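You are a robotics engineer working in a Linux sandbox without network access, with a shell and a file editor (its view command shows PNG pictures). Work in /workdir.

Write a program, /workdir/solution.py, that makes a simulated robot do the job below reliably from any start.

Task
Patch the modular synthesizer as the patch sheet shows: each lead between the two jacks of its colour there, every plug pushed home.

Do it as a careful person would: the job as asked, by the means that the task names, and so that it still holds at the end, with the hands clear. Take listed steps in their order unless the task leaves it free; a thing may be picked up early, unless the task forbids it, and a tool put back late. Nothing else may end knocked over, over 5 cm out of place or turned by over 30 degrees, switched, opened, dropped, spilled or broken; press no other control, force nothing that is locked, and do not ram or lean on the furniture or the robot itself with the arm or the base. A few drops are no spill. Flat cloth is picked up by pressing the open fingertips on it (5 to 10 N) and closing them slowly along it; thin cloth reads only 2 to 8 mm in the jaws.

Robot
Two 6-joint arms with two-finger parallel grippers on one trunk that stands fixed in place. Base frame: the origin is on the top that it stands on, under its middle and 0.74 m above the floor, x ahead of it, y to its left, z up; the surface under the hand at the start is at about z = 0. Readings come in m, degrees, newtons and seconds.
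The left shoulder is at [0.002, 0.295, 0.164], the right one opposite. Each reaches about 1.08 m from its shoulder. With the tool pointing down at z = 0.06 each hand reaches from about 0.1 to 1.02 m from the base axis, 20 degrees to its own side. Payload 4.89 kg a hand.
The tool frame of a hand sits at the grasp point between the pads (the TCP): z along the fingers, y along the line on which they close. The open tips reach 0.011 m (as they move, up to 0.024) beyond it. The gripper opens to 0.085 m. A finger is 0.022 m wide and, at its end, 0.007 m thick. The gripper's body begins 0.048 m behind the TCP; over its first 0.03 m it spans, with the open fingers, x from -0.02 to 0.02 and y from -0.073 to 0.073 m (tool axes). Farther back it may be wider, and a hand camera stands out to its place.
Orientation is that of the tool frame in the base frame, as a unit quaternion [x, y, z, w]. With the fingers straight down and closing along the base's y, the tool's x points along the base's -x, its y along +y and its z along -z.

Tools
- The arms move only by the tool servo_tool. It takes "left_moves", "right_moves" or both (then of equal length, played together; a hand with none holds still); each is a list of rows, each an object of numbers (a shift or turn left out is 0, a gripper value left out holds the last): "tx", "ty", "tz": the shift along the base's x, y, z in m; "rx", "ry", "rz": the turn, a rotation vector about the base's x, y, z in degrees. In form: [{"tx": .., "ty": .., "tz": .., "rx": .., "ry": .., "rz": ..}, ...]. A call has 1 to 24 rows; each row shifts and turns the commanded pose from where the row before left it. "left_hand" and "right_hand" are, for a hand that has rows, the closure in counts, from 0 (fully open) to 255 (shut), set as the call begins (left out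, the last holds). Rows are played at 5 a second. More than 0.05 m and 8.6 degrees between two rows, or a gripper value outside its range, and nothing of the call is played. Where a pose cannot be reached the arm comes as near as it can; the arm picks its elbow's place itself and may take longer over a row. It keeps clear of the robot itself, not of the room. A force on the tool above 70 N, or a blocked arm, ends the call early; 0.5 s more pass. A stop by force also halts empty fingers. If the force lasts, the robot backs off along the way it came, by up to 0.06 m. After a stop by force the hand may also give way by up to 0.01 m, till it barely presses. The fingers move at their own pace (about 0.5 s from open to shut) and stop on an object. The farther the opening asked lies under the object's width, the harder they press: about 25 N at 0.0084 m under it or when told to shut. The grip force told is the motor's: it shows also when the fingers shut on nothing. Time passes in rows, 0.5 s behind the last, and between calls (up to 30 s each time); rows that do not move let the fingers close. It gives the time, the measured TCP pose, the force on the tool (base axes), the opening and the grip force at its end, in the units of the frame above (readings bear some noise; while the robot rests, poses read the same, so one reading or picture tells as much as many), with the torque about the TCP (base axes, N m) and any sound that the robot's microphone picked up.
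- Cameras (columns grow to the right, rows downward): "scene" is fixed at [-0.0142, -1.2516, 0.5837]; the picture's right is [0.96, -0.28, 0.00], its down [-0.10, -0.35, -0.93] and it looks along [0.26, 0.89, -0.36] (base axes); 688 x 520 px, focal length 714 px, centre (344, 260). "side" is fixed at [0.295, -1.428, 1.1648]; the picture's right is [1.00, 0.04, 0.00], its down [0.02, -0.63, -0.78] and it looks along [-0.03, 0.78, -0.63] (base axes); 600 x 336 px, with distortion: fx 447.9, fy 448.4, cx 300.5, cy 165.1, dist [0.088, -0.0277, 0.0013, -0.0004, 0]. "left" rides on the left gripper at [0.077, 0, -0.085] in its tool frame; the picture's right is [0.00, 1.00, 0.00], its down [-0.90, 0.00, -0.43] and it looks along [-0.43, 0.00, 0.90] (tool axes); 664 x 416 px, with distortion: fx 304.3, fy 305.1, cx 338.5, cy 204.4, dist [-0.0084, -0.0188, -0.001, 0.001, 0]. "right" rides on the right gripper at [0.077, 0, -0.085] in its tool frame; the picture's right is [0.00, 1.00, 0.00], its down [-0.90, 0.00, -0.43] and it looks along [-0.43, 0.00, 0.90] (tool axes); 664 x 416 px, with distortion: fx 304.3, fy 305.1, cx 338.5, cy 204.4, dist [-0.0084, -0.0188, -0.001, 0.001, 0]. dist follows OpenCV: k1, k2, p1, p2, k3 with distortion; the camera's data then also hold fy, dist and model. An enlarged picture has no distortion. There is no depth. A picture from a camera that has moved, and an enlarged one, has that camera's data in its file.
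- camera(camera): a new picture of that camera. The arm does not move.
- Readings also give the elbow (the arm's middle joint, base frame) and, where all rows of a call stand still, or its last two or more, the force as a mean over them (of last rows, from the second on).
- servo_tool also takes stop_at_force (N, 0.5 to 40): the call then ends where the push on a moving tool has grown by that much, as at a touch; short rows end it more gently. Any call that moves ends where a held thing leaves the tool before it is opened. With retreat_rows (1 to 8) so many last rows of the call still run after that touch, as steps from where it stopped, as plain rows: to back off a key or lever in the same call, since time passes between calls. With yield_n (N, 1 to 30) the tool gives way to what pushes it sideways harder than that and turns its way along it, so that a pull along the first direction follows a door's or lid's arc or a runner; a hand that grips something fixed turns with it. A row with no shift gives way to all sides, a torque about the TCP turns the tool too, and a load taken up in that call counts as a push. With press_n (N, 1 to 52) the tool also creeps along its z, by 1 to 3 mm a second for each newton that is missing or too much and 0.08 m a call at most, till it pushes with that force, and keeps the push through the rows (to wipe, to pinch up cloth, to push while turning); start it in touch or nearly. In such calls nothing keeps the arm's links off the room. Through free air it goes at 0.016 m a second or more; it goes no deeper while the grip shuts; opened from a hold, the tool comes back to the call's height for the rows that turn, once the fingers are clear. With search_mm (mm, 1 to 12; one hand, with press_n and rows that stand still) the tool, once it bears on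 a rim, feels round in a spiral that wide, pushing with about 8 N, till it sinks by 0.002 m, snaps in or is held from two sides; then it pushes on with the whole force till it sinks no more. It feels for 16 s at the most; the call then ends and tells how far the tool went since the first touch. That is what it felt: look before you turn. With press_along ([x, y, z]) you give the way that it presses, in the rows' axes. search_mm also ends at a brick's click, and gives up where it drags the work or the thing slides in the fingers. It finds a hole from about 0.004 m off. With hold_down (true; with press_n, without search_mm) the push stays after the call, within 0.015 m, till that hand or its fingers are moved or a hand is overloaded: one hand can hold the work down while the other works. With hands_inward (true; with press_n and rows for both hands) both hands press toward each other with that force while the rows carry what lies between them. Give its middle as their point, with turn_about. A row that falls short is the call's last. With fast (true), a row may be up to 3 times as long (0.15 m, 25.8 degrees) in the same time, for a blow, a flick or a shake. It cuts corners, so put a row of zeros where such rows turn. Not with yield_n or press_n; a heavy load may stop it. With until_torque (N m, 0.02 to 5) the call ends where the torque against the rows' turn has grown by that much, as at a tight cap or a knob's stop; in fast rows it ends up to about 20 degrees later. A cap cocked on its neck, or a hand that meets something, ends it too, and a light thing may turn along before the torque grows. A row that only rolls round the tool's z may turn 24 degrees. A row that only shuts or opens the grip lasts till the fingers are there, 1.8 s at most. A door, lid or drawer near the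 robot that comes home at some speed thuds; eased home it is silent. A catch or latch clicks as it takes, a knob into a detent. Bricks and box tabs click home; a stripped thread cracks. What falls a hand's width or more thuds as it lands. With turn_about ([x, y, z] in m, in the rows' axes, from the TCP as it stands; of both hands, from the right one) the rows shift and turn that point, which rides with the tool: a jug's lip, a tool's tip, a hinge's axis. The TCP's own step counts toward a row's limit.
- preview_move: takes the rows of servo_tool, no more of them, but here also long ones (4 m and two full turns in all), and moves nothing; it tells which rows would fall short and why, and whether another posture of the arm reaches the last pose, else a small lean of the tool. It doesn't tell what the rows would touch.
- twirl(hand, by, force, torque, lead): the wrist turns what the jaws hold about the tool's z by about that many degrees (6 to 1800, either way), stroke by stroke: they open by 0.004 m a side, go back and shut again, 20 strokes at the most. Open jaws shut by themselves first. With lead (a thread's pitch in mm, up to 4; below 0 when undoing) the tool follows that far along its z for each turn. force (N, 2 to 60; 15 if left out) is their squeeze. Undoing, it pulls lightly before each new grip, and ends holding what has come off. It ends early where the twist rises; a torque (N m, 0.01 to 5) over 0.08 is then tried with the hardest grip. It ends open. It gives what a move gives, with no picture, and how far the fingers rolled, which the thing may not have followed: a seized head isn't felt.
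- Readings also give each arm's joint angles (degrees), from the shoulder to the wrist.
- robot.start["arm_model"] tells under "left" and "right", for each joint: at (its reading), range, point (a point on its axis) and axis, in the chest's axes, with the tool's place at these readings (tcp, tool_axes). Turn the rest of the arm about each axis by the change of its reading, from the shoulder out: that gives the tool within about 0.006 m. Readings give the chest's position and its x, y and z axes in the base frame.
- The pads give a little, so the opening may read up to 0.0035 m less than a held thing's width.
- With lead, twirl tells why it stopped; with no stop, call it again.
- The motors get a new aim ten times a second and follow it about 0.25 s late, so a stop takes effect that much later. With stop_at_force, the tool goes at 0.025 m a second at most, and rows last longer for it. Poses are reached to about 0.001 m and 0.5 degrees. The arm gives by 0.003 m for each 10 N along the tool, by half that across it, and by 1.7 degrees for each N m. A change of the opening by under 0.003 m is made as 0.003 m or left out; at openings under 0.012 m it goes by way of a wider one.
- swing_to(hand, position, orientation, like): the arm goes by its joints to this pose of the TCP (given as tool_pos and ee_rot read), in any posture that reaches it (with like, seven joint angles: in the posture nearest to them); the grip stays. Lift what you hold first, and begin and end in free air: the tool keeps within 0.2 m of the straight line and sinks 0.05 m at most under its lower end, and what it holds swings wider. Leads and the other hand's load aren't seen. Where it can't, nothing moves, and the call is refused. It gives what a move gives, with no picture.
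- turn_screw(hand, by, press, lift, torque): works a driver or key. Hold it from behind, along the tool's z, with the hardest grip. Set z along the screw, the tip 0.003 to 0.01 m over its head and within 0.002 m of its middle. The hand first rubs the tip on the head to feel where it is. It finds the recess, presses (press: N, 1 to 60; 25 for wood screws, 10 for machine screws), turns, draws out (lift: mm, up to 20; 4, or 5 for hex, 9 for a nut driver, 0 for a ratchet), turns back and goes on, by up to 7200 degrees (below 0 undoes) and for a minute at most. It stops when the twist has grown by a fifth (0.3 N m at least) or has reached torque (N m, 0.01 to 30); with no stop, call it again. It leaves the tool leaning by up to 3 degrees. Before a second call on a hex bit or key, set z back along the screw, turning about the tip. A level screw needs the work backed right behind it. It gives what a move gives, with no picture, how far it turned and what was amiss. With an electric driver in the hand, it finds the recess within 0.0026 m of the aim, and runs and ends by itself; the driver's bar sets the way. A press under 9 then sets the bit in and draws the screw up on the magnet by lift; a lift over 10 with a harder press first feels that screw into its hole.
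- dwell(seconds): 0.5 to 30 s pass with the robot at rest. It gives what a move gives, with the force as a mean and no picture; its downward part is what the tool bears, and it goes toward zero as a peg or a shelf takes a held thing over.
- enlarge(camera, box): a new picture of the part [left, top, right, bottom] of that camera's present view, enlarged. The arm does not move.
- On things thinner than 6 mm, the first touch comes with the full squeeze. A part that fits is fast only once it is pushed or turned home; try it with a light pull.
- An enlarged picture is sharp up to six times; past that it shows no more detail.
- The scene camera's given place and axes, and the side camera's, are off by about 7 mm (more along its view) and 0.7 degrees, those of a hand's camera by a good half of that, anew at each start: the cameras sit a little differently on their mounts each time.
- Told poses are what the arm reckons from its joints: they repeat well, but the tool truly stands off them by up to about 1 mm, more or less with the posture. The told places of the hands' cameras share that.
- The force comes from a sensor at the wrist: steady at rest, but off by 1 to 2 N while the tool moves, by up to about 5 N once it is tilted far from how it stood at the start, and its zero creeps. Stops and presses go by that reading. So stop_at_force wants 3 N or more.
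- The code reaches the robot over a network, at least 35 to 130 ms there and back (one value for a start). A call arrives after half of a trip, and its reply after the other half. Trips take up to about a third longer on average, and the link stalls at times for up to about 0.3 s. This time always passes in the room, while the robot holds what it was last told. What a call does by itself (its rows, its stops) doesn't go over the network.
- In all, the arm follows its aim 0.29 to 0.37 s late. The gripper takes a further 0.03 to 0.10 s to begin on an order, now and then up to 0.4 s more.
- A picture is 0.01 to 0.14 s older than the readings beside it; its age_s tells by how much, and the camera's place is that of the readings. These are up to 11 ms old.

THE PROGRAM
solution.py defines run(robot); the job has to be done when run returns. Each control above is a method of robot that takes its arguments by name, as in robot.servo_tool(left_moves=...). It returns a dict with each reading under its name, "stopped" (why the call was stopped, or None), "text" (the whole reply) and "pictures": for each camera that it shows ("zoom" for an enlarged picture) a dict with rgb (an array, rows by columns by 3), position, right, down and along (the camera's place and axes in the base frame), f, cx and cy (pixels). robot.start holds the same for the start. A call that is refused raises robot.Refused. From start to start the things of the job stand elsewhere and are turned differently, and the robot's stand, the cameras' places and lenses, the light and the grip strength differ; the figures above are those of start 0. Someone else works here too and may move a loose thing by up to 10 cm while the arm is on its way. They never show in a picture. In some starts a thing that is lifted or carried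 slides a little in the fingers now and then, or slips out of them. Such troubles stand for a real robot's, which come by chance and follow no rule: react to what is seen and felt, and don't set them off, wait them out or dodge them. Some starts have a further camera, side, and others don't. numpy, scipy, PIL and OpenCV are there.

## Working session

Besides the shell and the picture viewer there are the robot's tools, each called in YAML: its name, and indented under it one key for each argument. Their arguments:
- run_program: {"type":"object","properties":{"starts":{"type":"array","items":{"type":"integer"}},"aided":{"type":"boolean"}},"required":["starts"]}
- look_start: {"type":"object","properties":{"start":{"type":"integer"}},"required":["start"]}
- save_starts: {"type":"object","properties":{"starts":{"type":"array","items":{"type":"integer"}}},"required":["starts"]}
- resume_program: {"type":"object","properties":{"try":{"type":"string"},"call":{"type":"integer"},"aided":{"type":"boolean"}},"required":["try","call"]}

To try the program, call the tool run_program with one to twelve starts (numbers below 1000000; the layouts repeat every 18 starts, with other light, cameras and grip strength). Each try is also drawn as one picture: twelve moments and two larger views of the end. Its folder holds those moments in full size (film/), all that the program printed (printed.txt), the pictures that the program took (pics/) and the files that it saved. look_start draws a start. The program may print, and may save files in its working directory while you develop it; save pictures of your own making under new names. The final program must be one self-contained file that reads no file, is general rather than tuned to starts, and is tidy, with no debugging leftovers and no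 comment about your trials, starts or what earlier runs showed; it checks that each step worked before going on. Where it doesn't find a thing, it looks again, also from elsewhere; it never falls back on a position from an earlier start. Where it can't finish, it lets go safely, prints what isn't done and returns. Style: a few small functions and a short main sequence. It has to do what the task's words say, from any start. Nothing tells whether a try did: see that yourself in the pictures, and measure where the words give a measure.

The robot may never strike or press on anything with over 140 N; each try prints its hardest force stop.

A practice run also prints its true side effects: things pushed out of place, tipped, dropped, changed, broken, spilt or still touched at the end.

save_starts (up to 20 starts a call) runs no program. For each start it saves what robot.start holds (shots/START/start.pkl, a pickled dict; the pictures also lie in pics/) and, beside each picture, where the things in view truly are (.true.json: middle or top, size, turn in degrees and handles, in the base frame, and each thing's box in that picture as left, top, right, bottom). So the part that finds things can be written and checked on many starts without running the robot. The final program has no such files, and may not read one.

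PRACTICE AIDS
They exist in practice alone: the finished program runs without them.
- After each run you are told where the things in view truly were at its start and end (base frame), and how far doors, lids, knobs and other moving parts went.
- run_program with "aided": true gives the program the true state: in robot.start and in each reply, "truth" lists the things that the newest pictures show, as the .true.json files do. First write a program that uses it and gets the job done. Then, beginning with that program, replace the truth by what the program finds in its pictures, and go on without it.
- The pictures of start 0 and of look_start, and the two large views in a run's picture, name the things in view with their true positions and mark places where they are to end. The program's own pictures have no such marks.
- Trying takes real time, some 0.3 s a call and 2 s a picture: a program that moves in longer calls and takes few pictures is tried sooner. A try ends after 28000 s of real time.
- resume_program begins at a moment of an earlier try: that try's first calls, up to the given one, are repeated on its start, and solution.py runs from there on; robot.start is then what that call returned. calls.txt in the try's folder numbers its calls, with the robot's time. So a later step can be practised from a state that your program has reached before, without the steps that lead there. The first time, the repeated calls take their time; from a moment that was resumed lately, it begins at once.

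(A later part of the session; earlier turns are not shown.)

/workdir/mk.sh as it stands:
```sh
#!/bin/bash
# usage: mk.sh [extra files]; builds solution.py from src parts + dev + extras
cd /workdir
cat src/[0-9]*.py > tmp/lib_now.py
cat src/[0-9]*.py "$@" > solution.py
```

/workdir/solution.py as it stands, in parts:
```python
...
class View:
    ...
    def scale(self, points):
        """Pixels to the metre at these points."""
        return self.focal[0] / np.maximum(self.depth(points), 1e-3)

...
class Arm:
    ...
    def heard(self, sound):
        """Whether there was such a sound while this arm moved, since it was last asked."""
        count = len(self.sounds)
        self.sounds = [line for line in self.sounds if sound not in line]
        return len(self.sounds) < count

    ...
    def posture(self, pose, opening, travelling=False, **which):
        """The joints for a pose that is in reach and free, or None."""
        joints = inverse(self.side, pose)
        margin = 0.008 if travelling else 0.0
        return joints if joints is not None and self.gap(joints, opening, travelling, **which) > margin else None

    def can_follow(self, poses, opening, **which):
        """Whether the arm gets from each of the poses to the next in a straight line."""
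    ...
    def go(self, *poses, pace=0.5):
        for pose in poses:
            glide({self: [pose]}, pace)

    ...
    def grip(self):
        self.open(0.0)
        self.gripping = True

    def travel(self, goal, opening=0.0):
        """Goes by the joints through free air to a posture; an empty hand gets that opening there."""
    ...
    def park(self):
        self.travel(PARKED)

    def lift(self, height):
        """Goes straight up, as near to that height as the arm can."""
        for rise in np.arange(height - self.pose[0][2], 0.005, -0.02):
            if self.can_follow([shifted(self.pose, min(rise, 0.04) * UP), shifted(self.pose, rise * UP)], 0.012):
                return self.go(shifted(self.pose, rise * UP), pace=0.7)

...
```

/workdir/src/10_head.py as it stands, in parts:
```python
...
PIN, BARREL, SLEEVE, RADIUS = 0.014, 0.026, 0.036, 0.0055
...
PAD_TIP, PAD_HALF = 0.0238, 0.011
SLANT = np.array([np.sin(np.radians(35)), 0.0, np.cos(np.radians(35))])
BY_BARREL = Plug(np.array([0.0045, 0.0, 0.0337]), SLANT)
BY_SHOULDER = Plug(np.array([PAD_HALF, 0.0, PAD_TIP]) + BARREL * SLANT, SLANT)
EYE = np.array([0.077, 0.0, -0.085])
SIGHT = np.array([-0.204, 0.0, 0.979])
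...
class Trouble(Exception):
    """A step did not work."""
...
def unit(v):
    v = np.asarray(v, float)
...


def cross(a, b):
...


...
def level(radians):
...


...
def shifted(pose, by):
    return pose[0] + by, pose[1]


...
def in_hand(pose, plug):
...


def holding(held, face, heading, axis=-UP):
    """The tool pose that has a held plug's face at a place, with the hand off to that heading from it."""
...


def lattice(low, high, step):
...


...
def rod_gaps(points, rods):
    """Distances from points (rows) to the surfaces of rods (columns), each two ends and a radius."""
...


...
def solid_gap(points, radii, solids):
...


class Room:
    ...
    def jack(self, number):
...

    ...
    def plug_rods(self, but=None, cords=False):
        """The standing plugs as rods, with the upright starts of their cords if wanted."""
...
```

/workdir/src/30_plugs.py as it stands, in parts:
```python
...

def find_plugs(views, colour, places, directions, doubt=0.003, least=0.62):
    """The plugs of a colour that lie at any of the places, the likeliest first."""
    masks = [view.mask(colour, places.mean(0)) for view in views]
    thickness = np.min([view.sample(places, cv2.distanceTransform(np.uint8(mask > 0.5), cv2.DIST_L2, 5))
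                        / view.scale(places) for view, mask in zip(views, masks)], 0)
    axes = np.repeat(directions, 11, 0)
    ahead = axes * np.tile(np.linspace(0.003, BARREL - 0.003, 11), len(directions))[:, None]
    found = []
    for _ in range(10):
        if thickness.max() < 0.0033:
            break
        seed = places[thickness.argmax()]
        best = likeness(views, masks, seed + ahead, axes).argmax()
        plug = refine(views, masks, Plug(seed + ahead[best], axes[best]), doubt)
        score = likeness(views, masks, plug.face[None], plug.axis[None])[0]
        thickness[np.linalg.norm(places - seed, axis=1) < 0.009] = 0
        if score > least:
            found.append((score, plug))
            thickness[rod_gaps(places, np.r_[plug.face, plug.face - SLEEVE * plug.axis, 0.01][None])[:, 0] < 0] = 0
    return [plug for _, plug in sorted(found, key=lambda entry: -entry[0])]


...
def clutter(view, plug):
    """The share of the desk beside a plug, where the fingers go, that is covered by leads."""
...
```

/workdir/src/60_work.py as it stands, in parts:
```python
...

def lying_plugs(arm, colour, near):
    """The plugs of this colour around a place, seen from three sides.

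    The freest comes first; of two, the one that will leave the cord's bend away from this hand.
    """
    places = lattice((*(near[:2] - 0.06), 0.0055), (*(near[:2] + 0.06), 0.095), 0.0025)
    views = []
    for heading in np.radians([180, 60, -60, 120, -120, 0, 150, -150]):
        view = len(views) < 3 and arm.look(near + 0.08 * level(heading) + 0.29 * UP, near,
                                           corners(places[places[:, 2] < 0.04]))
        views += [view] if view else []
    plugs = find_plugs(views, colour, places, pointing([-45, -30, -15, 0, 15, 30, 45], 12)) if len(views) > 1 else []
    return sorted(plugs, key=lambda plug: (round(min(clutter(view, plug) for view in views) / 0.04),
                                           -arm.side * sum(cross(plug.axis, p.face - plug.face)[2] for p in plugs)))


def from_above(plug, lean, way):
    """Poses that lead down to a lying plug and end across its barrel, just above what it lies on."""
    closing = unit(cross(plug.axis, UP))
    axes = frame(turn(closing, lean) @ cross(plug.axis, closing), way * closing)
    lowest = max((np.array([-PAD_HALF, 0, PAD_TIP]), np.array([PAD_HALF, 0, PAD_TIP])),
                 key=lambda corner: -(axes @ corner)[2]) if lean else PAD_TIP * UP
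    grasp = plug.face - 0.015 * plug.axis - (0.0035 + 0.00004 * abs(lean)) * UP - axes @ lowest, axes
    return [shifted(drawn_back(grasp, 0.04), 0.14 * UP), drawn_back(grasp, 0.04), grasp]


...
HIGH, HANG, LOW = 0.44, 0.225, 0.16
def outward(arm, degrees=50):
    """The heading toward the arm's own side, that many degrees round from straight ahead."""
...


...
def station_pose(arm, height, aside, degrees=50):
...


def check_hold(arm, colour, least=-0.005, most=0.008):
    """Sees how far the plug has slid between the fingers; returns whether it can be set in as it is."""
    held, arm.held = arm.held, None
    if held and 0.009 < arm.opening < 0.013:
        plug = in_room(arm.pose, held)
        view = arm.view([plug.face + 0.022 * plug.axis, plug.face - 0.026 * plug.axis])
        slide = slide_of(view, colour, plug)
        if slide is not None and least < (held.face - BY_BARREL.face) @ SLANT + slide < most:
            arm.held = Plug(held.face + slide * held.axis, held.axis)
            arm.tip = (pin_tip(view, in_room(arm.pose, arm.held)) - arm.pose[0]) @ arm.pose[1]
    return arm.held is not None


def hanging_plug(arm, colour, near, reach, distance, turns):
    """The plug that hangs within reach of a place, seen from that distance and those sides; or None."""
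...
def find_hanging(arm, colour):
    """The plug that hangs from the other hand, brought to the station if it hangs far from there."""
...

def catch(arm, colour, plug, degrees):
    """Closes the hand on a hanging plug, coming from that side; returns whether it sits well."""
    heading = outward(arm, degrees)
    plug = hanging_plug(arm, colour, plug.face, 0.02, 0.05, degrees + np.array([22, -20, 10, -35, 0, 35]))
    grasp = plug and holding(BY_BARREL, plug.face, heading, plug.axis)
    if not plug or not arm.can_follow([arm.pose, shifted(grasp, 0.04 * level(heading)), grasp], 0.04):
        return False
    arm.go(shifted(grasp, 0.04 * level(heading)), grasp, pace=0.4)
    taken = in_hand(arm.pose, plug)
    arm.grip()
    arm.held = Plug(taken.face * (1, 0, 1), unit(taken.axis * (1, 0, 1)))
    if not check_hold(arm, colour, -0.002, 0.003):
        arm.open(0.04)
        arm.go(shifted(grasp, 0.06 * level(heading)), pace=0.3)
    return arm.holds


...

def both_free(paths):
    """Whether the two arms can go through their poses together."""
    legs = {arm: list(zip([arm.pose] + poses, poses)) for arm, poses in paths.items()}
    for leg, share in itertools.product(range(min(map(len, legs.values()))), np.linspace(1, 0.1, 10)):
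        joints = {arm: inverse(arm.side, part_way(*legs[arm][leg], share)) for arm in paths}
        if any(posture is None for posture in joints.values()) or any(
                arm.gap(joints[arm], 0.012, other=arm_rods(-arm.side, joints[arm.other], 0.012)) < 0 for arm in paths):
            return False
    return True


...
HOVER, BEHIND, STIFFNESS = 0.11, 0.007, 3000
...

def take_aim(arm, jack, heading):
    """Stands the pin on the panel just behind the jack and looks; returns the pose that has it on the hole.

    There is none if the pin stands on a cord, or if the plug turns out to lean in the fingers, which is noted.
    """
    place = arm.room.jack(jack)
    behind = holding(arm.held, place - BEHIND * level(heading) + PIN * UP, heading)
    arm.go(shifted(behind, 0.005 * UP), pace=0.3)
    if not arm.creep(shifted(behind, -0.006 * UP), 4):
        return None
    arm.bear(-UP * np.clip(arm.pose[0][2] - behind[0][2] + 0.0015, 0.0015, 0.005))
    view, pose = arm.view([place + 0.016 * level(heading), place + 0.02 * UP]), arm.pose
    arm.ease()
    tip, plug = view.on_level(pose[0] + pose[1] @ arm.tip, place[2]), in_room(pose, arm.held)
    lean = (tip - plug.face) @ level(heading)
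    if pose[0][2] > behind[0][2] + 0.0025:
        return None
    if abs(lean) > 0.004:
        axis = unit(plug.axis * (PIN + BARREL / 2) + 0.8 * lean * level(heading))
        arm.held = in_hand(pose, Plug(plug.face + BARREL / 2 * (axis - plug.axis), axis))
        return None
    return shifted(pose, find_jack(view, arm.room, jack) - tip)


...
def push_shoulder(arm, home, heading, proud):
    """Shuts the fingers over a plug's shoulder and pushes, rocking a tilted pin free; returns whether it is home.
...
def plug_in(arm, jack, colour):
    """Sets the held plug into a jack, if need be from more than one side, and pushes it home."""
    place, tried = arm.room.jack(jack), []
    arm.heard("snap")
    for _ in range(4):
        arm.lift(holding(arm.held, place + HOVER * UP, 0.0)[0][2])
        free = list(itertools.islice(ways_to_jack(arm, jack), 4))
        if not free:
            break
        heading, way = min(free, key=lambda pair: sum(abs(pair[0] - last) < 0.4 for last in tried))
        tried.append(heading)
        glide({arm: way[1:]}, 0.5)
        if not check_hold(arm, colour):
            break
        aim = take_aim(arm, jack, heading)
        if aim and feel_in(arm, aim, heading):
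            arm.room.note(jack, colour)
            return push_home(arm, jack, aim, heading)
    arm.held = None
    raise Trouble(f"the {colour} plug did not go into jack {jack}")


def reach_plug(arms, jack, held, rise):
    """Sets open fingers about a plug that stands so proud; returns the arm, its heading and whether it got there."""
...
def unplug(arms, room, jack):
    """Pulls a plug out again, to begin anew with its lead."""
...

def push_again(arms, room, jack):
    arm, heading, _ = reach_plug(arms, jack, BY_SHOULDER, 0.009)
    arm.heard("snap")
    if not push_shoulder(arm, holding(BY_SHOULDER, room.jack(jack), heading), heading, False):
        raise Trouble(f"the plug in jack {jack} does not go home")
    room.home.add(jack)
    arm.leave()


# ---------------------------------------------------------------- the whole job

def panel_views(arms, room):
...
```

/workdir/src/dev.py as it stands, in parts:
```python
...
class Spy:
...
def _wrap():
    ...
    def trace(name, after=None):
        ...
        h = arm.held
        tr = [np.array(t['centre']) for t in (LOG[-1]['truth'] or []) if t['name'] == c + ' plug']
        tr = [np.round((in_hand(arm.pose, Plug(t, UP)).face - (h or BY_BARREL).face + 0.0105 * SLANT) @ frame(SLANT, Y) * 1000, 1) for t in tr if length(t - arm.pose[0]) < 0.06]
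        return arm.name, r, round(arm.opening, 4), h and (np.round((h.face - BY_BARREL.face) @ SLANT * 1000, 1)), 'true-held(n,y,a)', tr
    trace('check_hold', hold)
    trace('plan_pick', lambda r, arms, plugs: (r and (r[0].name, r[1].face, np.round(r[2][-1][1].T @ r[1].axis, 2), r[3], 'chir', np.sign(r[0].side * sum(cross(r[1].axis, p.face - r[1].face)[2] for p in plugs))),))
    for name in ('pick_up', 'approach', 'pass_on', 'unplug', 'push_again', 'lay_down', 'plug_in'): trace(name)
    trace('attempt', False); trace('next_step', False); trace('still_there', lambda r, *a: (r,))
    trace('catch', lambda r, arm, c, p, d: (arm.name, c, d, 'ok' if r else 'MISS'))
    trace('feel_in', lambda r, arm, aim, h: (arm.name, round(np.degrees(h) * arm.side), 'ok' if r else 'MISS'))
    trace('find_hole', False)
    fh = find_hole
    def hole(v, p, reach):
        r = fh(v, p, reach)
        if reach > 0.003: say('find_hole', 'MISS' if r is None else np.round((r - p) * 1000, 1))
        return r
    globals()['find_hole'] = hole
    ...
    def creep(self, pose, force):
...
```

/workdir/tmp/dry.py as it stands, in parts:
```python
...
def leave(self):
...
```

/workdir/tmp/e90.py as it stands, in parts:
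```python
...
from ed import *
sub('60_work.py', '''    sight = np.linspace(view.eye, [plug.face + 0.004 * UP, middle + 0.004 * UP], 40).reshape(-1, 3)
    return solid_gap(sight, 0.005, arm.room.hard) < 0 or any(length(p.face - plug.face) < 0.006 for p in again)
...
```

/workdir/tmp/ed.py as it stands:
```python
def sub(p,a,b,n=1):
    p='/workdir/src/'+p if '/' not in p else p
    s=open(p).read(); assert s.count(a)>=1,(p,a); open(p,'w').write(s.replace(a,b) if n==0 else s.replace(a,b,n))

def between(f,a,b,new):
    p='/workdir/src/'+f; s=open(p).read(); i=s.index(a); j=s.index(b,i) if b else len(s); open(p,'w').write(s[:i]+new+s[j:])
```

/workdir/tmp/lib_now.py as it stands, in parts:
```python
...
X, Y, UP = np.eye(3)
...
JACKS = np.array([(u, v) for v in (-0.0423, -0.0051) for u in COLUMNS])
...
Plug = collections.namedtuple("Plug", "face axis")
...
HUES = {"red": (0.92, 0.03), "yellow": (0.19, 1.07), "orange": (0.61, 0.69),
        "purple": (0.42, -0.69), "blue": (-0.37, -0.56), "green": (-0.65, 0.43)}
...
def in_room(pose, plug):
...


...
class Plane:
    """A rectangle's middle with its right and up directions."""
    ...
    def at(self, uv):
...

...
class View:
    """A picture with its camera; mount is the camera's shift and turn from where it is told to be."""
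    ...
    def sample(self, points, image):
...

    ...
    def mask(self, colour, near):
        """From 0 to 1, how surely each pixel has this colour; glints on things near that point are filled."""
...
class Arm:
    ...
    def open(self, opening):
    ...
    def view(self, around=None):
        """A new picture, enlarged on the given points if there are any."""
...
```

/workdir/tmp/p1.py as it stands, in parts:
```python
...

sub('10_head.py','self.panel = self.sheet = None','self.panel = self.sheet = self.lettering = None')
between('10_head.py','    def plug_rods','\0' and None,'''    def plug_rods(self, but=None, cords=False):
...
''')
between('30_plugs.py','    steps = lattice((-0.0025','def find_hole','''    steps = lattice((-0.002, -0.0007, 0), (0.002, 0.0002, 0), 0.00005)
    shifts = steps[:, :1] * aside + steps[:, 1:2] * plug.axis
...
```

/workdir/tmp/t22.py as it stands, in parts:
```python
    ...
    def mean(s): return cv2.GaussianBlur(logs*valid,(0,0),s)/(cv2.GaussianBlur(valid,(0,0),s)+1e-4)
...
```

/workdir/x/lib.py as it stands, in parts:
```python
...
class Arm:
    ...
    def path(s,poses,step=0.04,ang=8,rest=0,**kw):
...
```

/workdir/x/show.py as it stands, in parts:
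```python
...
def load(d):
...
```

View /workdir/tmp/a.png

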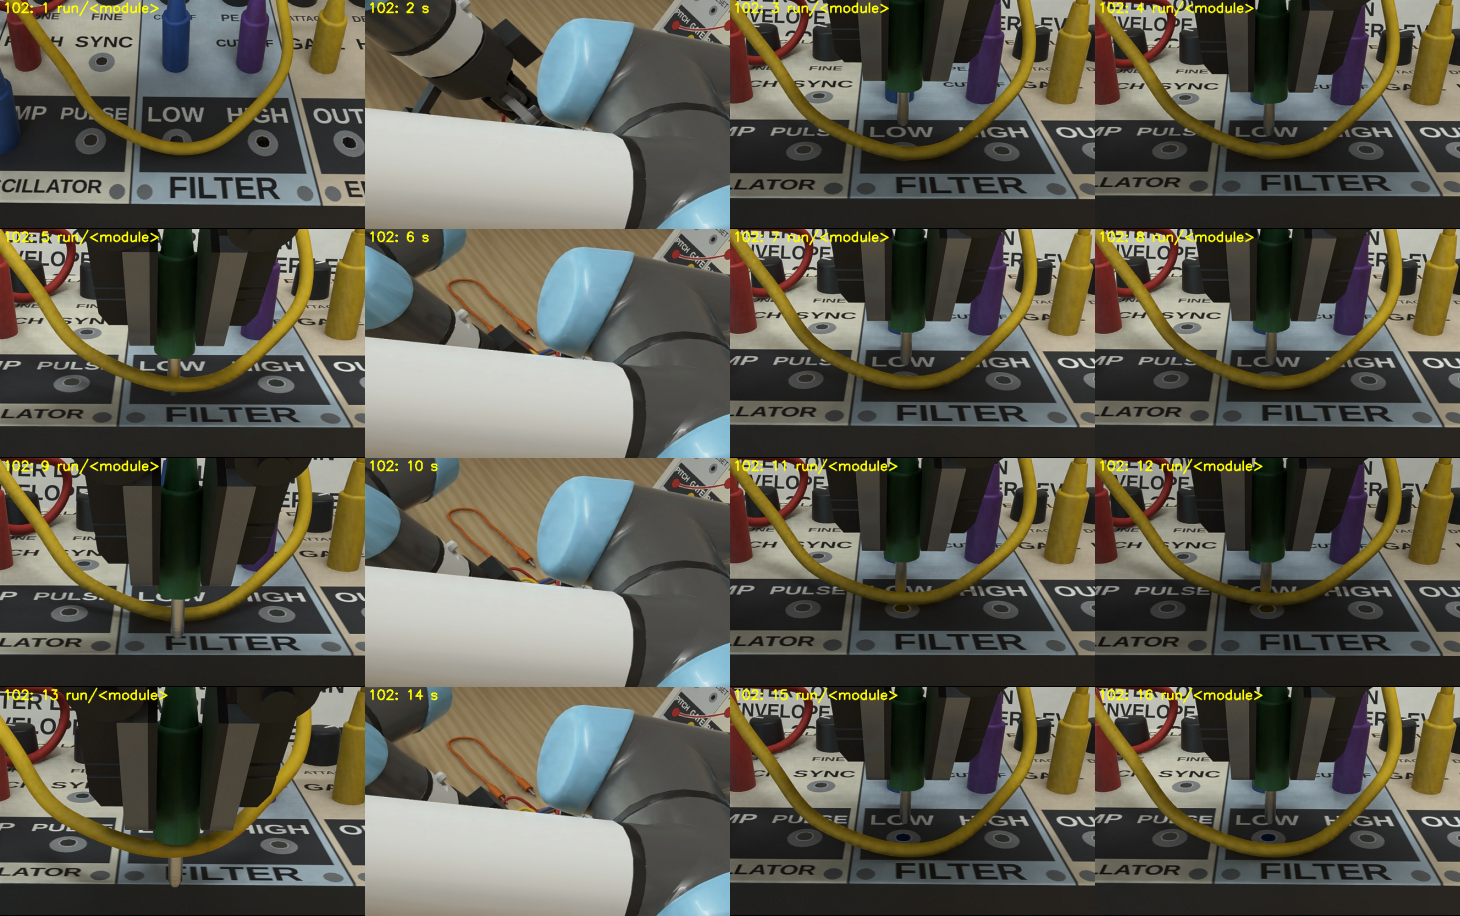

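```bash
cd /workdir && cat > tmp/t94.py <<'EOF'
import sys,pickle,glob; sys.path.insert(0,'/workdir/x')
from off import *
out=[]
def near(view,place,colour):
    grid=Plane(place+0.003*UP,X,Y).grid(0.03,0.03,0.0005)
    m=np.max([view.sample(grid,view.mask(o,place)) for o in HUES if o!=colour],0)
    m=cv2.erode(np.uint8(m>0.5),np.ones((5,5)))>0
    d=np.linalg.norm(grid-place-0.003*UP,axis=2)
    if not m.any(): return 0.02,np.zeros(3)
    i=np.argmin(np.where(m,d,1)); return d.flat[i],grid.reshape(-1,3)[i]-place
for f in sorted(glob.glob('runs/02[68]_*/log.pkl')):
    D=pickle.load(open(f,'rb')); panel=Plane(*D['panel'])
    P={'red':[0,12],'yellow':[1,16],'orange':[6,19],'purple':[15,7],'blue':[2,14],'green':[4,18]}
    for i,e in enumerate(D['log']):
        if e['tag'].startswith('take_aim'):
            v=View(dict(e['pic'],rgb=cv2.imdecode(e['png'],1)),e['mount'],e['white'])
            face=in_room(e['tool'],Plug(*e['held'])).face
            j=int(np.linalg.norm(panel.at(JACKS)-face,axis=1).argmin()); col=[c for c in P if j in P[c]][0]
            d,o=near(v,panel.at(JACKS[j]),col)
            out.append((d,f.split('/')[1],i,j,o))
print(len(out))
out.sort(key=lambda r:r[0])
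for r in out[:24]: print(round(r[0]*1000,1),*r[1:4],np.round(r[4][:2]*1000,1))
open('tmp/args','w').write(' '.join(f'{r[1]}:{r[2]}' for r in out[:18]))
EOF
python tmp/t94.py; python x/pics.py 6 0.35 $(cat tmp/args)
```

```text
319
0.0 026_start0 58 2 [0. 0.]
0.0 026_start1 150 4 [0. 0.]
0.0 026_start1 210 12 [0. 0.]
0.0 026_start15 106 15 [0. 0.]
0.0 026_start2 261 12 [0. 0.]
0.0 028_start31 106 15 [0. 0.]
1.0 028_start19 106 15 [ 0. -1.]
1.4 028_start8 106 15 [-1. -1.]
1.6 028_start28 106 15 [-0.5 -1.5]
1.6 026_start17 106 15 [-0.5 -1.5]
1.8 026_start16 106 15 [-1.  -1.5]
2.5 026_start2 205 4 [2.  1.5]
2.5 026_start9 106 15 [ 0.  -2.5]
2.5 026_start0 113 15 [-0.5 -2.5]
4.5 026_start2 159 2 [ 2. -4.]
4.5 026_start11 154 6 [-0.5 -4.5]
5.4 026_start13 173 4 [-2. -5.]
6.3 026_start2 184 15 [3.  5.5]
6.5 026_start14 150 6 [0.  6.5]
7.3 026_start2 232 6 [-2. -7.]
8.0 028_start32 154 6 [0. 8.]
9.4 026_start16 127 4 [-5. -8.]
10.3 026_start15 127 4 [-7.  -7.5]
11.1 028_start20 106 15 [ -3.5 -10.5]
```

View /workdir/tmp/a.png

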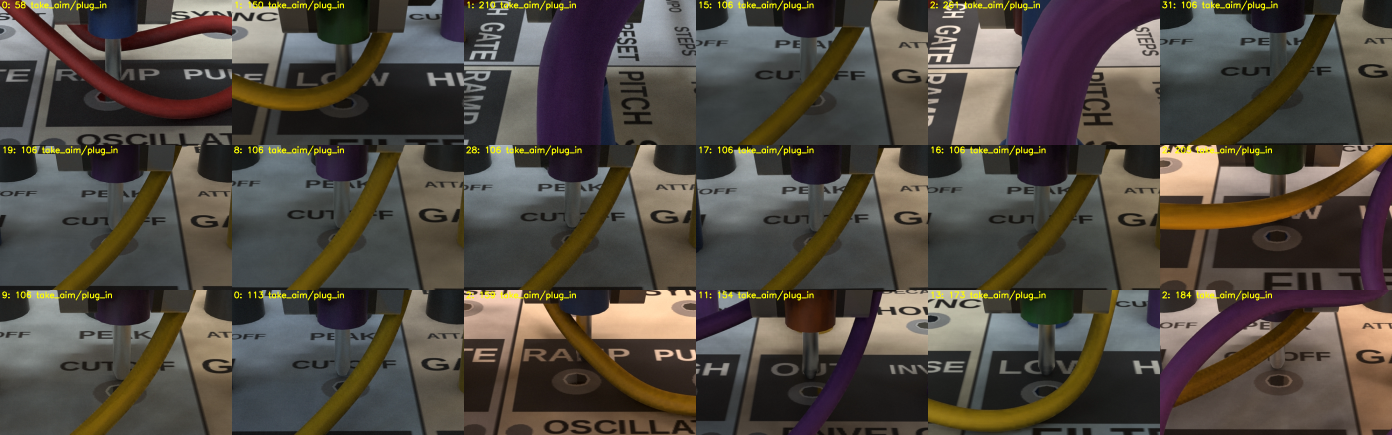

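```bash
cd /workdir && cat > tmp/e91.py <<'EOF'
import sys; sys.path.insert(0,'tmp')
from ed import *
sub('10_head.py', '''SLANT = np.array([np.sin(np.radians(35)), 0.0, np.cos(np.radians(35))])
BY_BARREL = Plug(np.array([0.0045, 0.0, 0.0337]), SLANT)
BY_SHOULDER = Plug(np.array([PAD_HALF, 0.0, PAD_TIP]) + BARREL * SLANT, SLANT)
''', '''PAD_CORNER = np.array([PAD_HALF, 0.0, PAD_TIP])
SLANT, WIDE_SLANT = (np.array([np.sin(a), 0.0, np.cos(a)]) for a in np.radians([35, 44]))
BY_BARREL = Plug(np.array([0.0045, 0.0, 0.0337]), SLANT)
BY_BARREL_WIDE = Plug(np.array([0.0075, 0.0, 0.0333]), WIDE_SLANT)
BY_SHOULDER = Plug(PAD_CORNER + BARREL * SLANT, SLANT)
''')
sub('30_plugs.py', '''def find_plugs(views, colour, places, directions, doubt=0.003, least=0.62):
    """The plugs of a colour that lie at any of the places, the likeliest first."""
    masks = [view.mask(colour, places.mean(0)) for view in views]
    thickness = np.min([view.sample(places, cv2.distanceTransform(np.uint8(mask > 0.5), cv2.DIST_L2, 5))
                        / view.scale(places) for view, mask in zip(views, masks)], 0)
''', '''def depth_inside(views, masks, places):
    """How deep each of the places lies within what all the masks show."""
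    return np.min([view.sample(places, cv2.distanceTransform(np.uint8(mask > 0.5), cv2.DIST_L2, 5))
                   / view.scale(places) for view, mask in zip(views, masks)], 0)


def cord_at(views, colours, places):
    """Whether a cord of one of these colours runs through any of the places."""
    return any(depth_inside(views, [view.mask(colour, places[0]) for view in views], places).max() > 0.0014
               for colour in colours)


def find_plugs(views, colour, places, directions, doubt=0.003, least=0.62):
    """The plugs of a colour that lie at any of the places, the likeliest first."""
    masks = [view.mask(colour, places.mean(0)) for view in views]
    thickness = depth_inside(views, masks, places)
''')
sub('60_work.py', '''def lying_plugs(arm, colour, near):''', '''def on_desk(plug):
    """The plug, raised and levelled so that no part of its barrel is below the desk."""
    middle = plug.face - BARREL / 2 * plug.axis
    spare = max(middle[2] - RADIUS, 0.0)
    axis = unit(np.r_[plug.axis[:2], np.clip(plug.axis[2], -2 * spare / BARREL, 2 * spare / BARREL)])
    return Plug(np.r_[middle[:2], RADIUS + spare] + BARREL / 2 * axis, axis)


def lying_plugs(arm, colour, near):''')
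sub('60_work.py', '''    return sorted(plugs, key=lambda plug: (round(min(clutter(view, plug) for view in views) / 0.04),
                                           -arm.side * sum(cross(plug.axis, p.face - plug.face)[2] for p in plugs)))
''', '''    plugs.sort(key=lambda plug: (round(min(clutter(view, plug) for view in views) / 0.04),
                                 -arm.side * sum(cross(plug.axis, face - plug.face)[2] for face in faces)))
    return [on_desk(plug) for plug in plugs]
''')
sub('60_work.py', '''if len(views) > 1 else []
''', '''if len(views) > 1 else []
    faces = [plug.face for plug in plugs]
''')
sub('60_work.py', '''    lowest = max((np.array([-PAD_HALF, 0, PAD_TIP]), np.array([PAD_HALF, 0, PAD_TIP])),
                 key=lambda corner: -(axes @ corner)[2]) if lean else PAD_TIP * UP
''', '''    lowest = min(PAD_CORNER, PAD_CORNER * (-1, 1, 1), key=lambda corner: axes[2] @ corner) if lean else PAD_TIP * UP
''')
sub('60_work.py', '''def check_hold(arm, colour, least=-0.005, most=0.008):
    """Sees how far the plug has slid between the fingers; returns whether it can be set in as it is."""
''', '''def check_hold(arm, colour, least=-0.0006, most=0.0124):
    """Sees how far the plug's face is ahead of the fingers; returns whether it can be set in as it is."""
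''')
sub('60_work.py', "least < (held.face - BY_BARREL.face) @ SLANT + slide < most", "least < (held.face - PAD_CORNER) @ held.axis + slide < most")
between('60_work.py', 'def catch(arm', 'def both_free', '''def toward_hanging(arm, plug, degrees, held):
    """The poses that bring the hand from that side to hold a hanging plug so."""
    heading = outward(arm, degrees)
    grasp = holding(held, plug.face, heading, plug.axis)
    return [shifted(grasp, 0.04 * level(heading)), grasp]


def catch(arm, colour, plug, degrees, held):
    """Closes the hand on a hanging plug, coming from that side; returns whether it sits well."""
    plug = hanging_plug(arm, colour, plug.face, 0.02, 0.05, degrees + np.array([22, -20, 10, -35, 0, 35]))
    poses = plug and toward_hanging(arm, plug, degrees, held)
    if not plug or not arm.can_follow([arm.pose, *poses], 0.04):
        return False
    arm.go(*poses, pace=0.4)
    taken = in_hand(arm.pose, plug)
    arm.grip()
    arm.held = Plug(taken.face * (1, 0, 1), unit(taken.axis * (1, 0, 1)))
    if not check_hold(arm, colour, 0.0024, 0.0074):
        arm.open(0.04)
        arm.go(shifted(poses[1], 0.06 * level(outward(arm, degrees))), pace=0.3)
    return arm.holds


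def take_hanging(arm, colour):
    """Takes the hanging plug; where the bend of its cord is in the way, at a wider slant and from other sides."""
    holder, tried = arm.other, []
    sides = (95, 70, 50, 30, 120, 10) if holder.held else (50, 30, 95, 10, 70, 120)
    for turned, holds in ((50, [BY_BARREL, BY_BARREL_WIDE, BY_BARREL_WIDE]), (80, [BY_BARREL_WIDE]),
                          (10, [BY_BARREL_WIDE, BY_BARREL])):
        holder.lift(HIGH + 0.01)
        holder.travel(holder.posture(station_pose(holder, HIGH, 0.04, turned), 0.012))
        for held in holds:
            plug = find_hanging(arm, colour)
            free = [side for side in sides if arm.can_follow(toward_hanging(arm, plug, side, held), 0.05)]
            if free:
                side = min(free, key=lambda side: sum(max(0, 40 - abs(side + turned - last)) for last in tried))
                tried.append(side + turned)
                if catch(arm, colour, plug, side, held):
                    return
        arm.park()
    raise Trouble(f"the hanging {colour} plug was not caught well")


''')
sub('60_work.py', '''def take_aim(arm, jack, heading):''', '''def sweep_way(arm, jack, heading):
    """How far the pin may be drawn from behind a jack toward the hand, as a shift."""
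    room, start = arm.room, arm.room.jack(jack) - BEHIND * level(heading)
    for shift in np.outer((0.033, 0.025, 0.016), level(heading)):
        pin = np.linspace(start, start + shift, 12) + 0.004 * UP
        if (solid_gap(pin, 0.0035, room.hard) > 0 and rod_gaps(pin, room.plug_rods()).min() > RADIUS + 0.002
                and arm.can_follow([holding(arm.held, end + PIN * UP, heading) for end in pin[::11]], 0.011)):
            return shift
    return np.zeros(3)


def clear_jack(arm, jack, heading):
    """Where a cord lies so close to a jack that the plug would pinch it, draws it away with the pin."""
    place, hover, colours = arm.room.jack(jack), arm.pose, set(arm.room.plugged.values())
    spots = lattice(place - (0.006, 0.006, -0.002), place + (0.006, 0.006, 0.012), 0.001)
    spots = spots[np.linalg.norm((spots - place)[:, :2], axis=1) < RADIUS + 0.001]
    behind = holding(arm.held, place - BEHIND * level(heading) + PIN * UP, heading)
    for _ in range(3 if colours else 0):
        above = arm.view(place + 2 * (spots - place))
        if not cord_at([above], colours, spots):
            return
        arm.go(shifted(behind, 0.005 * UP), pace=0.3)
        if not cord_at([above, arm.view(place + 2 * (spots - place))], colours, spots):
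            return
        arm.creep(shifted(behind, -0.006 * UP), 4)
        arm.go(shifted(arm.pose, 0.0012 * UP), pace=0.2)
        arm.creep(shifted(arm.pose, sweep_way(arm, jack, heading)), 5)
        arm.go(shifted(arm.pose, 0.03 * UP), hover, pace=0.3)


def take_aim(arm, jack, heading):''')
sub('60_work.py', '''        aim = take_aim(arm, jack, heading)
''', '''        clear_jack(arm, jack, heading)
        aim = take_aim(arm, jack, heading)
''')
sub('60_work.py', '''def push_again(arms, room, jack):
    arm, heading, _ = reach_plug(arms, jack, BY_SHOULDER, 0.009)
    arm.heard("snap")
    if not push_shoulder(arm, holding(BY_SHOULDER, room.jack(jack), heading), heading, False):
        raise Trouble(f"the plug in jack {jack} does not go home")
    room.home.add(jack)
    arm.leave()
''', '''def push_again(arms, room, jack):
    """Pushes a proud plug home; pulls it out, to be set in anew, if it will not go."""
    arm, heading, _ = reach_plug(arms, jack, BY_SHOULDER, 0.009)
    arm.heard("snap")
    done = push_shoulder(arm, holding(BY_SHOULDER, room.jack(jack), heading), heading, False)
    arm.leave()
    if not done:
        unplug(arms, room, jack)
        raise Trouble(f"the plug in jack {jack} did not go home")
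    room.home.add(jack)
''')
sub('dev.py', "trace('catch', lambda r, arm, c, p, d: (arm.name, c, d, 'ok' if r else 'MISS'))", "trace('catch', lambda r, arm, c, p, d, h: (arm.name, c, d, 'ok' if r else 'MISS', 'wide' if h is BY_BARREL_WIDE else ''))\n    trace('cord_at', lambda r, v, *a: (len(v), r)); trace('sweep_way', lambda r, *a: (r,))")
EOF
python tmp/e91.py; ./mk.sh; awk 'length>120{print FILENAME": "FNR": "length}' solution.py; cat tmp/dry.py; grep -n "def next_step" -A 22 src/60_work.py | head -5
```

```text
"""kinematic dry run of the whole logic"""
import sys,inspect,time,pickle,glob,json; sys.path.insert(0,'/workdir/tmp')
from off import *
PATCH={'red':[0,12],'yellow':[1,16],'orange':[6,19],'purple':[15,7],'blue':[2,14],'green':[4,18]}
T=[0]; NOTES=[]
def caller(k=2): return [f.function for f in inspect.stack(0)[k:k+4]]
def play(rows,**o):
    for arm,moves in rows.items():
        p=arm.pose
        for r in moves:
            p=(p[0]+r[:3],Rotation.from_rotvec(r[3:],degrees=True).as_matrix()@p[1])
        j=inverse(arm.side,p)
        if j is None: raise Trouble('unreachable in '+str(caller()))
        op=arm.opening
        if arm.name+'_hand' in o:
            c=o[arm.name+'_hand']; op=(253-c)/2850 if c<255 else (0.0109 if 'grip' in caller() else 0.007 if 'push_home' in caller() else 0)
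        put(arm,j,op); arm.pose=p
        T[0]+=len(moves)*0.2+0.5
M.play=play
def creep(self,pose,force):
    c=caller()
    if 'take_aim' in c: pose=shifted(pose,0.006*UP)
    if 'sink' in c: pose=shifted(pose,0.002*UP)
    play({self:[change(self.pose,pose)]}); return True
Arm.creep=creep
def bear(self,shift):
    if caller()[0]=='push_home': play({self:[np.r_[0,0,-0.0052,0,0,0]]}); self.sounds.append('heard: snap')
Arm.bear=bear
M.find_jack=lambda v,room,j:room.jack(j)
class V:
    def __init__(s,arm): s.eye=arm.pose[0]+arm.pose[1]@EYE
    def on_level(s,p,h): return np.r_[p[:2],h]
Arm.view=lambda self,around=None: V(self)
M.slide_of=lambda v,c,p:0.0
M.pin_tip=lambda v,p:p.face+PIN*p.axis
M.find_hole=lambda v,p,r:p if r>0.002 else None
M.clutter=lambda v,p:0
M.still_there=lambda *a:True
M.match_panel=lambda v,pl,*a:(1,pl[0])
ROOM=[None]; LYING={}
def find_plugs(views,colour,places,directions,*a):
    c=caller()
    if 'hanging_plug' in c:
        h=next(a for a in ROOM[0] if a.holds)
        return [Plug(station(h.room,0.222)+(0.0,0,0),unit([0.2,0,-1]))] if h.held else [Plug(station(h.room,0.18)+(-0.03,-0.01*h.side,0),-UP)]
    return [p for p in LYING[colour] if np.all(p.face[:2]>places.min(0)[:2]) and np.all(p.face[:2]<places.max(0)[:2])]
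M.find_plugs=find_plugs
def setup(px,py):
    arms,room=fake(px,py); ROOM[0]=arms
    for a in arms: a.sounds=[]; a.strain=np.zeros(3)
    for i,c in enumerate(PATCH):
        s=1 if c in('red','orange') else -1
        LYING[c]=[Plug(np.array([0.24+0.04*i+d,py+s*0.23,0.0055]),unit([-0.3,-s,0])) for d in (0,0.04)]
    return arms,room
lv=Arm.leave
def leave(self):
    p=self.pose; g=self.park; first=[]
    self.park=lambda:(first.append(self.pose),g())
    try: lv(self)
    finally:
        del self.park
        if first and 'push_home' in caller(): NOTES.append(f"{length((p[0]-first[0][0])[:2]):.2f}^{first[-1][0][2]:.2f}")
Arm.leave=leave
ph=M.push_home
def push(arm,jack,place,h): NOTES.append(f"{jack}@{round(np.degrees(h)*arm.side)}"); ph(arm,jack,place,h)
M.push_home=push
if __name__=='__main__':
  for px in map(float,sys.argv[1:]):
    for py in (-0.1,-0.05,0.0,0.05,0.1):
        t=time.time(); T[0]=0; NOTES.clear()
        arms,room=setup(px,py)
        order=good_order(arms,room,PATCH); print(px,py,order,round(time.time()-t))
        for c in order: patch_lead(arms,room,c,PATCH[c])
        print('  ',*NOTES[::2],[n for n in NOTES[1::2] if n!='0.09^0.35']); print('   home',len(room.home),'views',len(list(panel_views(arms,room))),'T',round(T[0]),'cpu',round(time.time()-t))
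        bad=[]
        for j in list(room.plugged):
            for a in arms: put(a,PARKED)
            try: reach_plug(arms,j,BY_SHOULDER,0.009); [put(a,PARKED) for a in arms]; reach_plug(arms,j,BY_BARREL,0.003)
            except Trouble as e: bad.append((j,str(e)[:22]))
        print('   unreachable',bad,flush=True)
544:def next_step(arms, room, colour, jacks):
545-    """Does what brings a lead one step nearer to being patched, whatever its state."""
546-    standing = [jack for jack in jacks if jack in room.plugged]
547-    ready = [arm for arm in arms if arm.held]
548-    if len(standing) == 2:
```

```bash
cd /workdir && cat > tmp/e92.py <<'EOF'
import sys; sys.path.insert(0,'tmp')
from ed import *
between('60_work.py', 'def push_again', '# ---------------------------------------------------------------- the whole job', '''def push_again(arms, room, jack):
    """Pushes a proud plug home; pulls it out, to be set in anew, if it will not go."""
    for _ in range(2):
        arm, heading, _ = reach_plug(arms, jack, BY_SHOULDER, 0.009)
        arm.heard("snap")
        if push_shoulder(arm, holding(BY_SHOULDER, room.jack(jack), heading), heading, False):
            room.home.add(jack)
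            return arm.leave()
        arm.leave()
    unplug(arms, room, jack)
    raise Trouble(f"the plug in jack {jack} did not go home")


''')
EOF
python tmp/e92.py; ./mk.sh; sed -i 's/^M.clutter=lambda v,p:0/M.clutter=lambda v,p:0\nM.cord_at=lambda *a:False\nimport os\nif os.environ.get("WIDE"):\n    _c=M.catch; M.catch=lambda a,c,p,d,h:_c(a,c,p,d,BY_BARREL_WIDE)/' tmp/dry.py; nproc; for x in 0.268 0.318 0.368; do (WIDE=1 timeout 560 python tmp/dry.py $x > tmp/dry_$x.txt 2>&1 &) ; done; sleep 240; cat tmp/dry_0.*.txt | grep -v unreach | cut -c1-170
```

```text
2
0.268 -0.1 ['purple', 'blue', 'yellow', 'red', 'green', 'orange'] 17
Trouble: the left hand has no room to rise.
Trouble: the left hand has no room to rise.
Trouble: the left hand has no room to rise.
Trouble: the left arm finds no free way.
Trouble: the left hand has no room to rise.
Trouble: the left hand has no room to rise.
Trouble: the left hand has no room to rise.
Trouble: the left arm finds no free way.
Trouble: the left hand has no room to rise.
Trouble: the left hand has no room to rise.
Trouble: the left hand has no room to rise.
   7@60 15@150 2@150 14@180 1@75 16@75 0@165 12@75 4@105 18@75 6@105 19@60 ['0.10^0.35', '0.10^0.35', '0.03^0.35', '0.10^0.35', '0.03^0.35', '0.10^0.35', '0.03^0.18', '0.
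   home 12 views 4 T 967 cpu 57
0.268 -0.05 ['red', 'blue', 'yellow', 'purple', 'green', 'orange'] 1
Trouble: the hands have no room at jack 1.
Trouble: the hands have no room at jack 1.
Trouble: the hands have no room at jack 1.
Trouble: the hands have no room at jack 1.
Trouble: the purple plug did not go into jack 15.
Trouble: the purple plug did not go into jack 15.
Trouble: the purple plug did not go into jack 15.
Trouble: the purple plug did not go into jack 15.
Trouble: the left hand has no room to rise.
   0@180 12@105 2@165 14@75 7@75 7@75 7@75 7@75 4@150 18@75 6@105 19@75 ['0.03^0.30', '0.10^0.35', '0.03^0.35', '0.10^0.35', '0.10^0.35', '0.10^0.35', '0.10^0.35', '0.10^
   home 9 views 4 T 1153 cpu 22
0.268 0.0 ['red', 'blue', 'yellow', 'purple', 'green', 'orange'] 1
Trouble: the purple plug did not go into jack 15.
Trouble: the purple plug did not go into jack 15.
Trouble: the purple plug did not go into jack 15.
Trouble: the purple plug did not go into jack 15.
Trouble: the left hand has no room to rise.
   0@60 12@105 2@165 14@90 1@180 16@75 7@75 7@75 7@75 7@75 4@150 18@75 6@105 19@75 ['0.10^0.35', '0.10^0.35', '0.07^0.35', '0.10^0.35', '0.07^0.35', '0.10^0.35', '0.10^0.
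   home 11 views 4 T 1139 cpu 17
0.268 0.05 ['red', 'yellow', 'blue', 'purple', 'green', 'orange'] 2
Trouble: the purple plug did not go into jack 15.
Trouble: the purple plug did not go into jack 15.
Trouble: the purple plug did not go into jack 15.
Trouble: the purple plug did not go into jack 15.
   0@195 12@105 1@195 16@90 2@180 14@90 7@75 7@90 7@90 7@90 4@165 18@75 6@150 19@75 ['0.10^0.35', '0.10^0.35', '0.10^0.35', '0.10^0.35', '0.10^0.35', '0.10^0.35', '0.10^0
   home 11 views 4 T 1238 cpu 16
0.268 0.1 ['blue', 'yellow', 'red', 'purple', 'green', 'orange'] 3
   2@195 14@105 1@60 16@105 0@45 12@105 7@90 15@180 4@180 18@90 6@165 19@75 ['0.10^0.35', '0.10^0.35', '0.10^0.35', '0.10^0.35', '0.10^0.35', '0.10^0.35', '0.10^0.35', '0
   home 12 views 4 T 961 cpu 13
0.318 -0.1 ['red', 'blue', 'yellow', 'purple', 'green', 'orange'] 1
Trouble: the hands have no room at jack 1.
Trouble: the hands have no room at jack 1.
Trouble: the hands have no room at jack 1.
Trouble: the hands have no room at jack 1.
Trouble: the purple plug did not go into jack 15.
Trouble: the purple plug did not go into jack 15.
Trouble: the purple plug did not go into jack 15.
Trouble: the purple plug did not go into jack 15.
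Trouble: the left hand has no room to rise.
   0@180 12@90 2@165 14@90 7@75 7@90 7@90 7@90 4@150 18@90 6@105 19@90 ['0.03^0.35', '0.10^0.35', '0.07^0.35', '0.10^0.35', '0.10^0.35', '0.10^0.35', '0.10^0.35', '0.10^0
   home 9 views 4 T 1166 cpu 27
0.318 -0.05 ['red', 'blue', 'yellow', 'purple', 'green', 'orange'] 1
   0@180 12@105 2@180 14@90 1@180 16@90 7@75 15@180 4@165 18@90 6@150 19@90 ['0.03^0.35', '0.10^0.35', '0.10^0.35', '0.10^0.35', '0.10^0.35', '0.10^0.35', '0.10^0.35', '0
   home 12 views 4 T 967 cpu 20
0.318 0.0 ['red', 'blue', 'yellow', 'purple', 'green', 'orange'] 1
   0@180 12@105 2@180 14@105 1@180 16@90 7@75 15@180 4@165 18@90 6@165 19@90 ['0.07^0.35', '0.10^0.35', '0.10^0.35', '0.10^0.35', '0.10^0.35', '0.10^0.35', '0.10^0.35', '
   home 12 views 4 T 932 cpu 18
0.318 0.05 ['red', 'yellow', 'blue', 'purple', 'green', 'orange'] 2
   0@210 12@105 1@195 16@105 2@180 14@90 7@90 15@180 4@180 18@90 6@165 19@90 ['0.10^0.35', '0.10^0.35', '0.10^0.35', '0.10^0.35', '0.10^0.35', '0.10^0.35', '0.10^0.35', '
   home 12 views 4 T 972 cpu 13
0.318 0.1 ['blue', 'yellow', 'red', 'purple', 'green', 'orange'] 3
   2@195 14@105 1@75 16@105 0@75 12@105 7@105 15@180 4@180 18@105 6@180 19@90 ['0.10^0.35', '0.10^0.35', '0.10^0.35', '0.10^0.35', '0.10^0.35', '0.10^0.35', '0.10^0.35', 
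   home 12 views 4 T 956 cpu 13
0.368 -0.1 ['red', 'blue', 'yellow', 'purple', 'green', 'orange'] 1
   0@180 12@105 2@180 14@105 1@180 16@90 7@90 15@180 4@180 18@105 6@180 19@105 ['0.07^0.35', '0.10^0.35', '0.10^0.35', '0.10^0.35', '0.10^0.35', '0.10^0.35', '0.10^0.35',
   home 12 views 4 T 936 cpu 15
0.368 -0.05 ['red', 'blue', 'yellow', 'purple', 'green', 'orange'] 1
   0@180 12@105 2@180 14@105 1@180 16@105 7@90 15@180 4@180 18@90 6@180 19@90 ['0.10^0.35', '0.10^0.35', '0.10^0.35', '0.10^0.35', '0.10^0.35', '0.10^0.35', '0.10^0.35', 
   home 12 views 4 T 934 cpu 15
0.368 0.0 ['red', 'blue', 'yellow', 'purple', 'green', 'orange'] 1
   0@180 12@105 2@180 14@105 1@180 16@105 7@90 15@180 4@180 18@105 6@180 19@90 ['0.10^0.35', '0.10^0.35', '0.10^0.35', '0.10^0.35', '0.10^0.35', '0.10^0.35', '0.10^0.35',
   home 12 views 4 T 935 cpu 14
0.368 0.05 ['red', 'blue', 'yellow', 'purple', 'green', 'orange'] 1
Trouble: the hands have no room at jack 1.
Trouble: the hands have no room at jack 1.
Trouble: the hands have no room at jack 1.
Trouble: the hands have no room at jack 1.
   0@195 12@105 2@180 14@105 7@105 15@180 4@180 18@105 6@180 19@105 ['0.10^0.35', '0.10^0.35', '0.10^0.35', '0.10^0.35', '0.10^0.35', '0.10^0.35', '0.10^0.35', '0.10^0.35
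   home 10 views 4 T 912 cpu 15
0.368 0.1 ['red', 'yellow', 'blue', 'purple', 'green', 'orange'] 2
   0@210 12@105 1@210 16@105 2@195 14@90 7@105 15@180 4@180 18@105 6@180 19@105 ['0.10^0.35', '0.10^0.35', '0.10^0.35', '0.10^0.35', '0.10^0.35', '0.10^0.35', '0.10^0.35'
   home 12 views 4 T 953 cpu 16
```

```bash
cd /workdir && cat > tmp/t95.py <<'EOF'
import glob,re,numpy as np
rows=[]
for f in sorted(glob.glob('runs/02[2-8]_*/trace.txt')):
    last=None;held=None
    for l in open(f):
        m=re.search(r"find hanging_plug (\w+) \['([\d.]+) \[([^\]]*)\] \[([^\]]*)\]",l)
        if m: last=np.array(m.group(4).split(),float)
        elif 'find hanging_plug' in l: last=None
        m=re.search(r"\] catch (\w+) (\w+) (\d+) (\w+)",l)
        if m and last is not None:
            s=1 if m.group(1)=='left' else -1; h=np.radians(int(m.group(3))*s)
            rows.append((last[0]*np.cos(h)+last[1]*np.sin(h),s*(-last[0]*np.sin(h)+last[1]*np.cos(h)),m.group(4)=='ok',int(m.group(3))))
a=np.array(rows,float); print(len(a))
for lo,hi in zip((-1,-.2,-.1,-.05,0,.04,.08,.12,.16,.22),(-.2,-.1,-.05,0,.04,.08,.12,.16,.22,1)):
    k=(a[:,0]>=lo)&(a[:,0]<hi); print(lo,hi,k.sum(),'miss',int((1-a[k,2]).sum()))
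for s in (50,70,95):
    k=a[:,3]==s; print(s,k.sum(),'along',np.percentile(a[k,0],[5,25,50,75,95]).round(2),'side',np.percentile(a[k,1],[5,25,50,75,95]).round(2))
print(a[a[:,2]==0][:,[0,1,3]].round(2).tolist())
EOF
python tmp/t95.py
```

```text
540
-1 -0.2 20 miss 5
-0.2 -0.1 30 miss 2
-0.1 -0.05 130 miss 6
-0.05 0 81 miss 7
0 0.04 47 miss 6
0.04 0.08 94 miss 7
0.08 0.12 27 miss 6
0.12 0.16 34 miss 7
0.16 0.22 36 miss 4
0.22 1 41 miss 28
50 326 along [-0.12 -0.08  0.04  0.1   0.21] side [-0.5  -0.12 -0.08 -0.04 -0.01]
70 9 along [-0.14  0.01  0.08  0.19  0.45] side [-0.61 -0.33 -0.2  -0.16 -0.15]
95 171 along [-0.2  -0.04 -0.02  0.02  0.13] side [-0.33 -0.24 -0.2  -0.15 -0.03]
[[0.13, -0.13, 50.0], [0.04, -0.03, 50.0], [0.05, -0.14, 50.0], [0.13, -0.19, 50.0], [0.13, -0.01, 50.0], [0.04, -0.06, 50.0], [-0.03, -0.06, 95.0], [0.07, -0.01, 10.0], [0.04, -0.05, 50.0], [-0.03, -0.05, 95.0], [0.07, -0.01, 10.0], [0.05, -0.05, 50.0], [-0.02, -0.04, 95.0], [0.02, -0.05, 10.0], [0.05, -0.04, 50.0], [-0.03, -0.04, 95.0], [0.02, -0.04, 10.0], [0.27, -0.09, 50.0], [0.12, 0.05, 50.0], [-0.04, -0.74, 50.0], [-0.06, 0.08, 50.0], [0.02, 0.1, 95.0], [0.09, 0.39, 10.0], [0.11, 0.37, 10.0], [0.1, 0.38, 10.0], [-0.07, 0.06, 10.0], [0.36, -0.26, 120.0], [-0.1, -0.72, 10.0], [-0.11, -0.72, 10.0], [-0.09, -0.73, 10.0], [-0.31, -0.3, 50.0], [0.15, -0.11, 50.0], [0.14, -0.14, 50.0], [-0.2, -0.12, 50.0], [0.41, -0.33, 50.0], [0.69, -0.5, 50.0], [0.78, -0.25, 30.0], [0.49, -0.7, 70.0], [0.73, -0.51, 50.0], [0.85, -0.23, 30.0], [0.73, -0.51, 50.0], [0.71, -0.51, 50.0], [0.87, -0.21, 30.0], [0.72, -0.5, 50.0], [0.72, -0.5, 50.0], [0.87, -0.2, 30.0], [0.71, -0.51, 50.0], [0.13, -0.03, 50.0], [0.18, -0.16, 50.0], [0.21, 0.0, 50.0], [-0.26, -0.77, 50.0], [-0.74, -0.35, 95.0], [0.18, -0.16, 50.0], [0.07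, -0.1, 50.0], [-0.32, -0.71, 50.0], [0.01, -0.02, 50.0], [0.39, -0.16, 70.0], [0.17, -0.15, 30.0], [-0.18, -0.34, 95.0], [-0.03, -0.55, 95.0], [-0.01, -0.78, 50.0], [0.35, -0.11, 120.0], [0.33, -0.13, 120.0], [0.35, -0.12, 120.0], [0.33, -0.13, 120.0], [0.33, -0.13, 120.0], [0.35, -0.12, 120.0], [0.32, -0.13, 120.0], [0.33, -0.13, 120.0], [0.33, -0.13, 120.0], [0.31, -0.14, 120.0], [0.32, -0.13, 120.0], [0.33, -0.13, 120.0], [-0.08, -0.22, 95.0], [0.14, -0.2, 50.0], [-0.05, -0.24, 95.0], [0.11, -0.33, 95.0], [0.11, -0.34, 95.0]]
```

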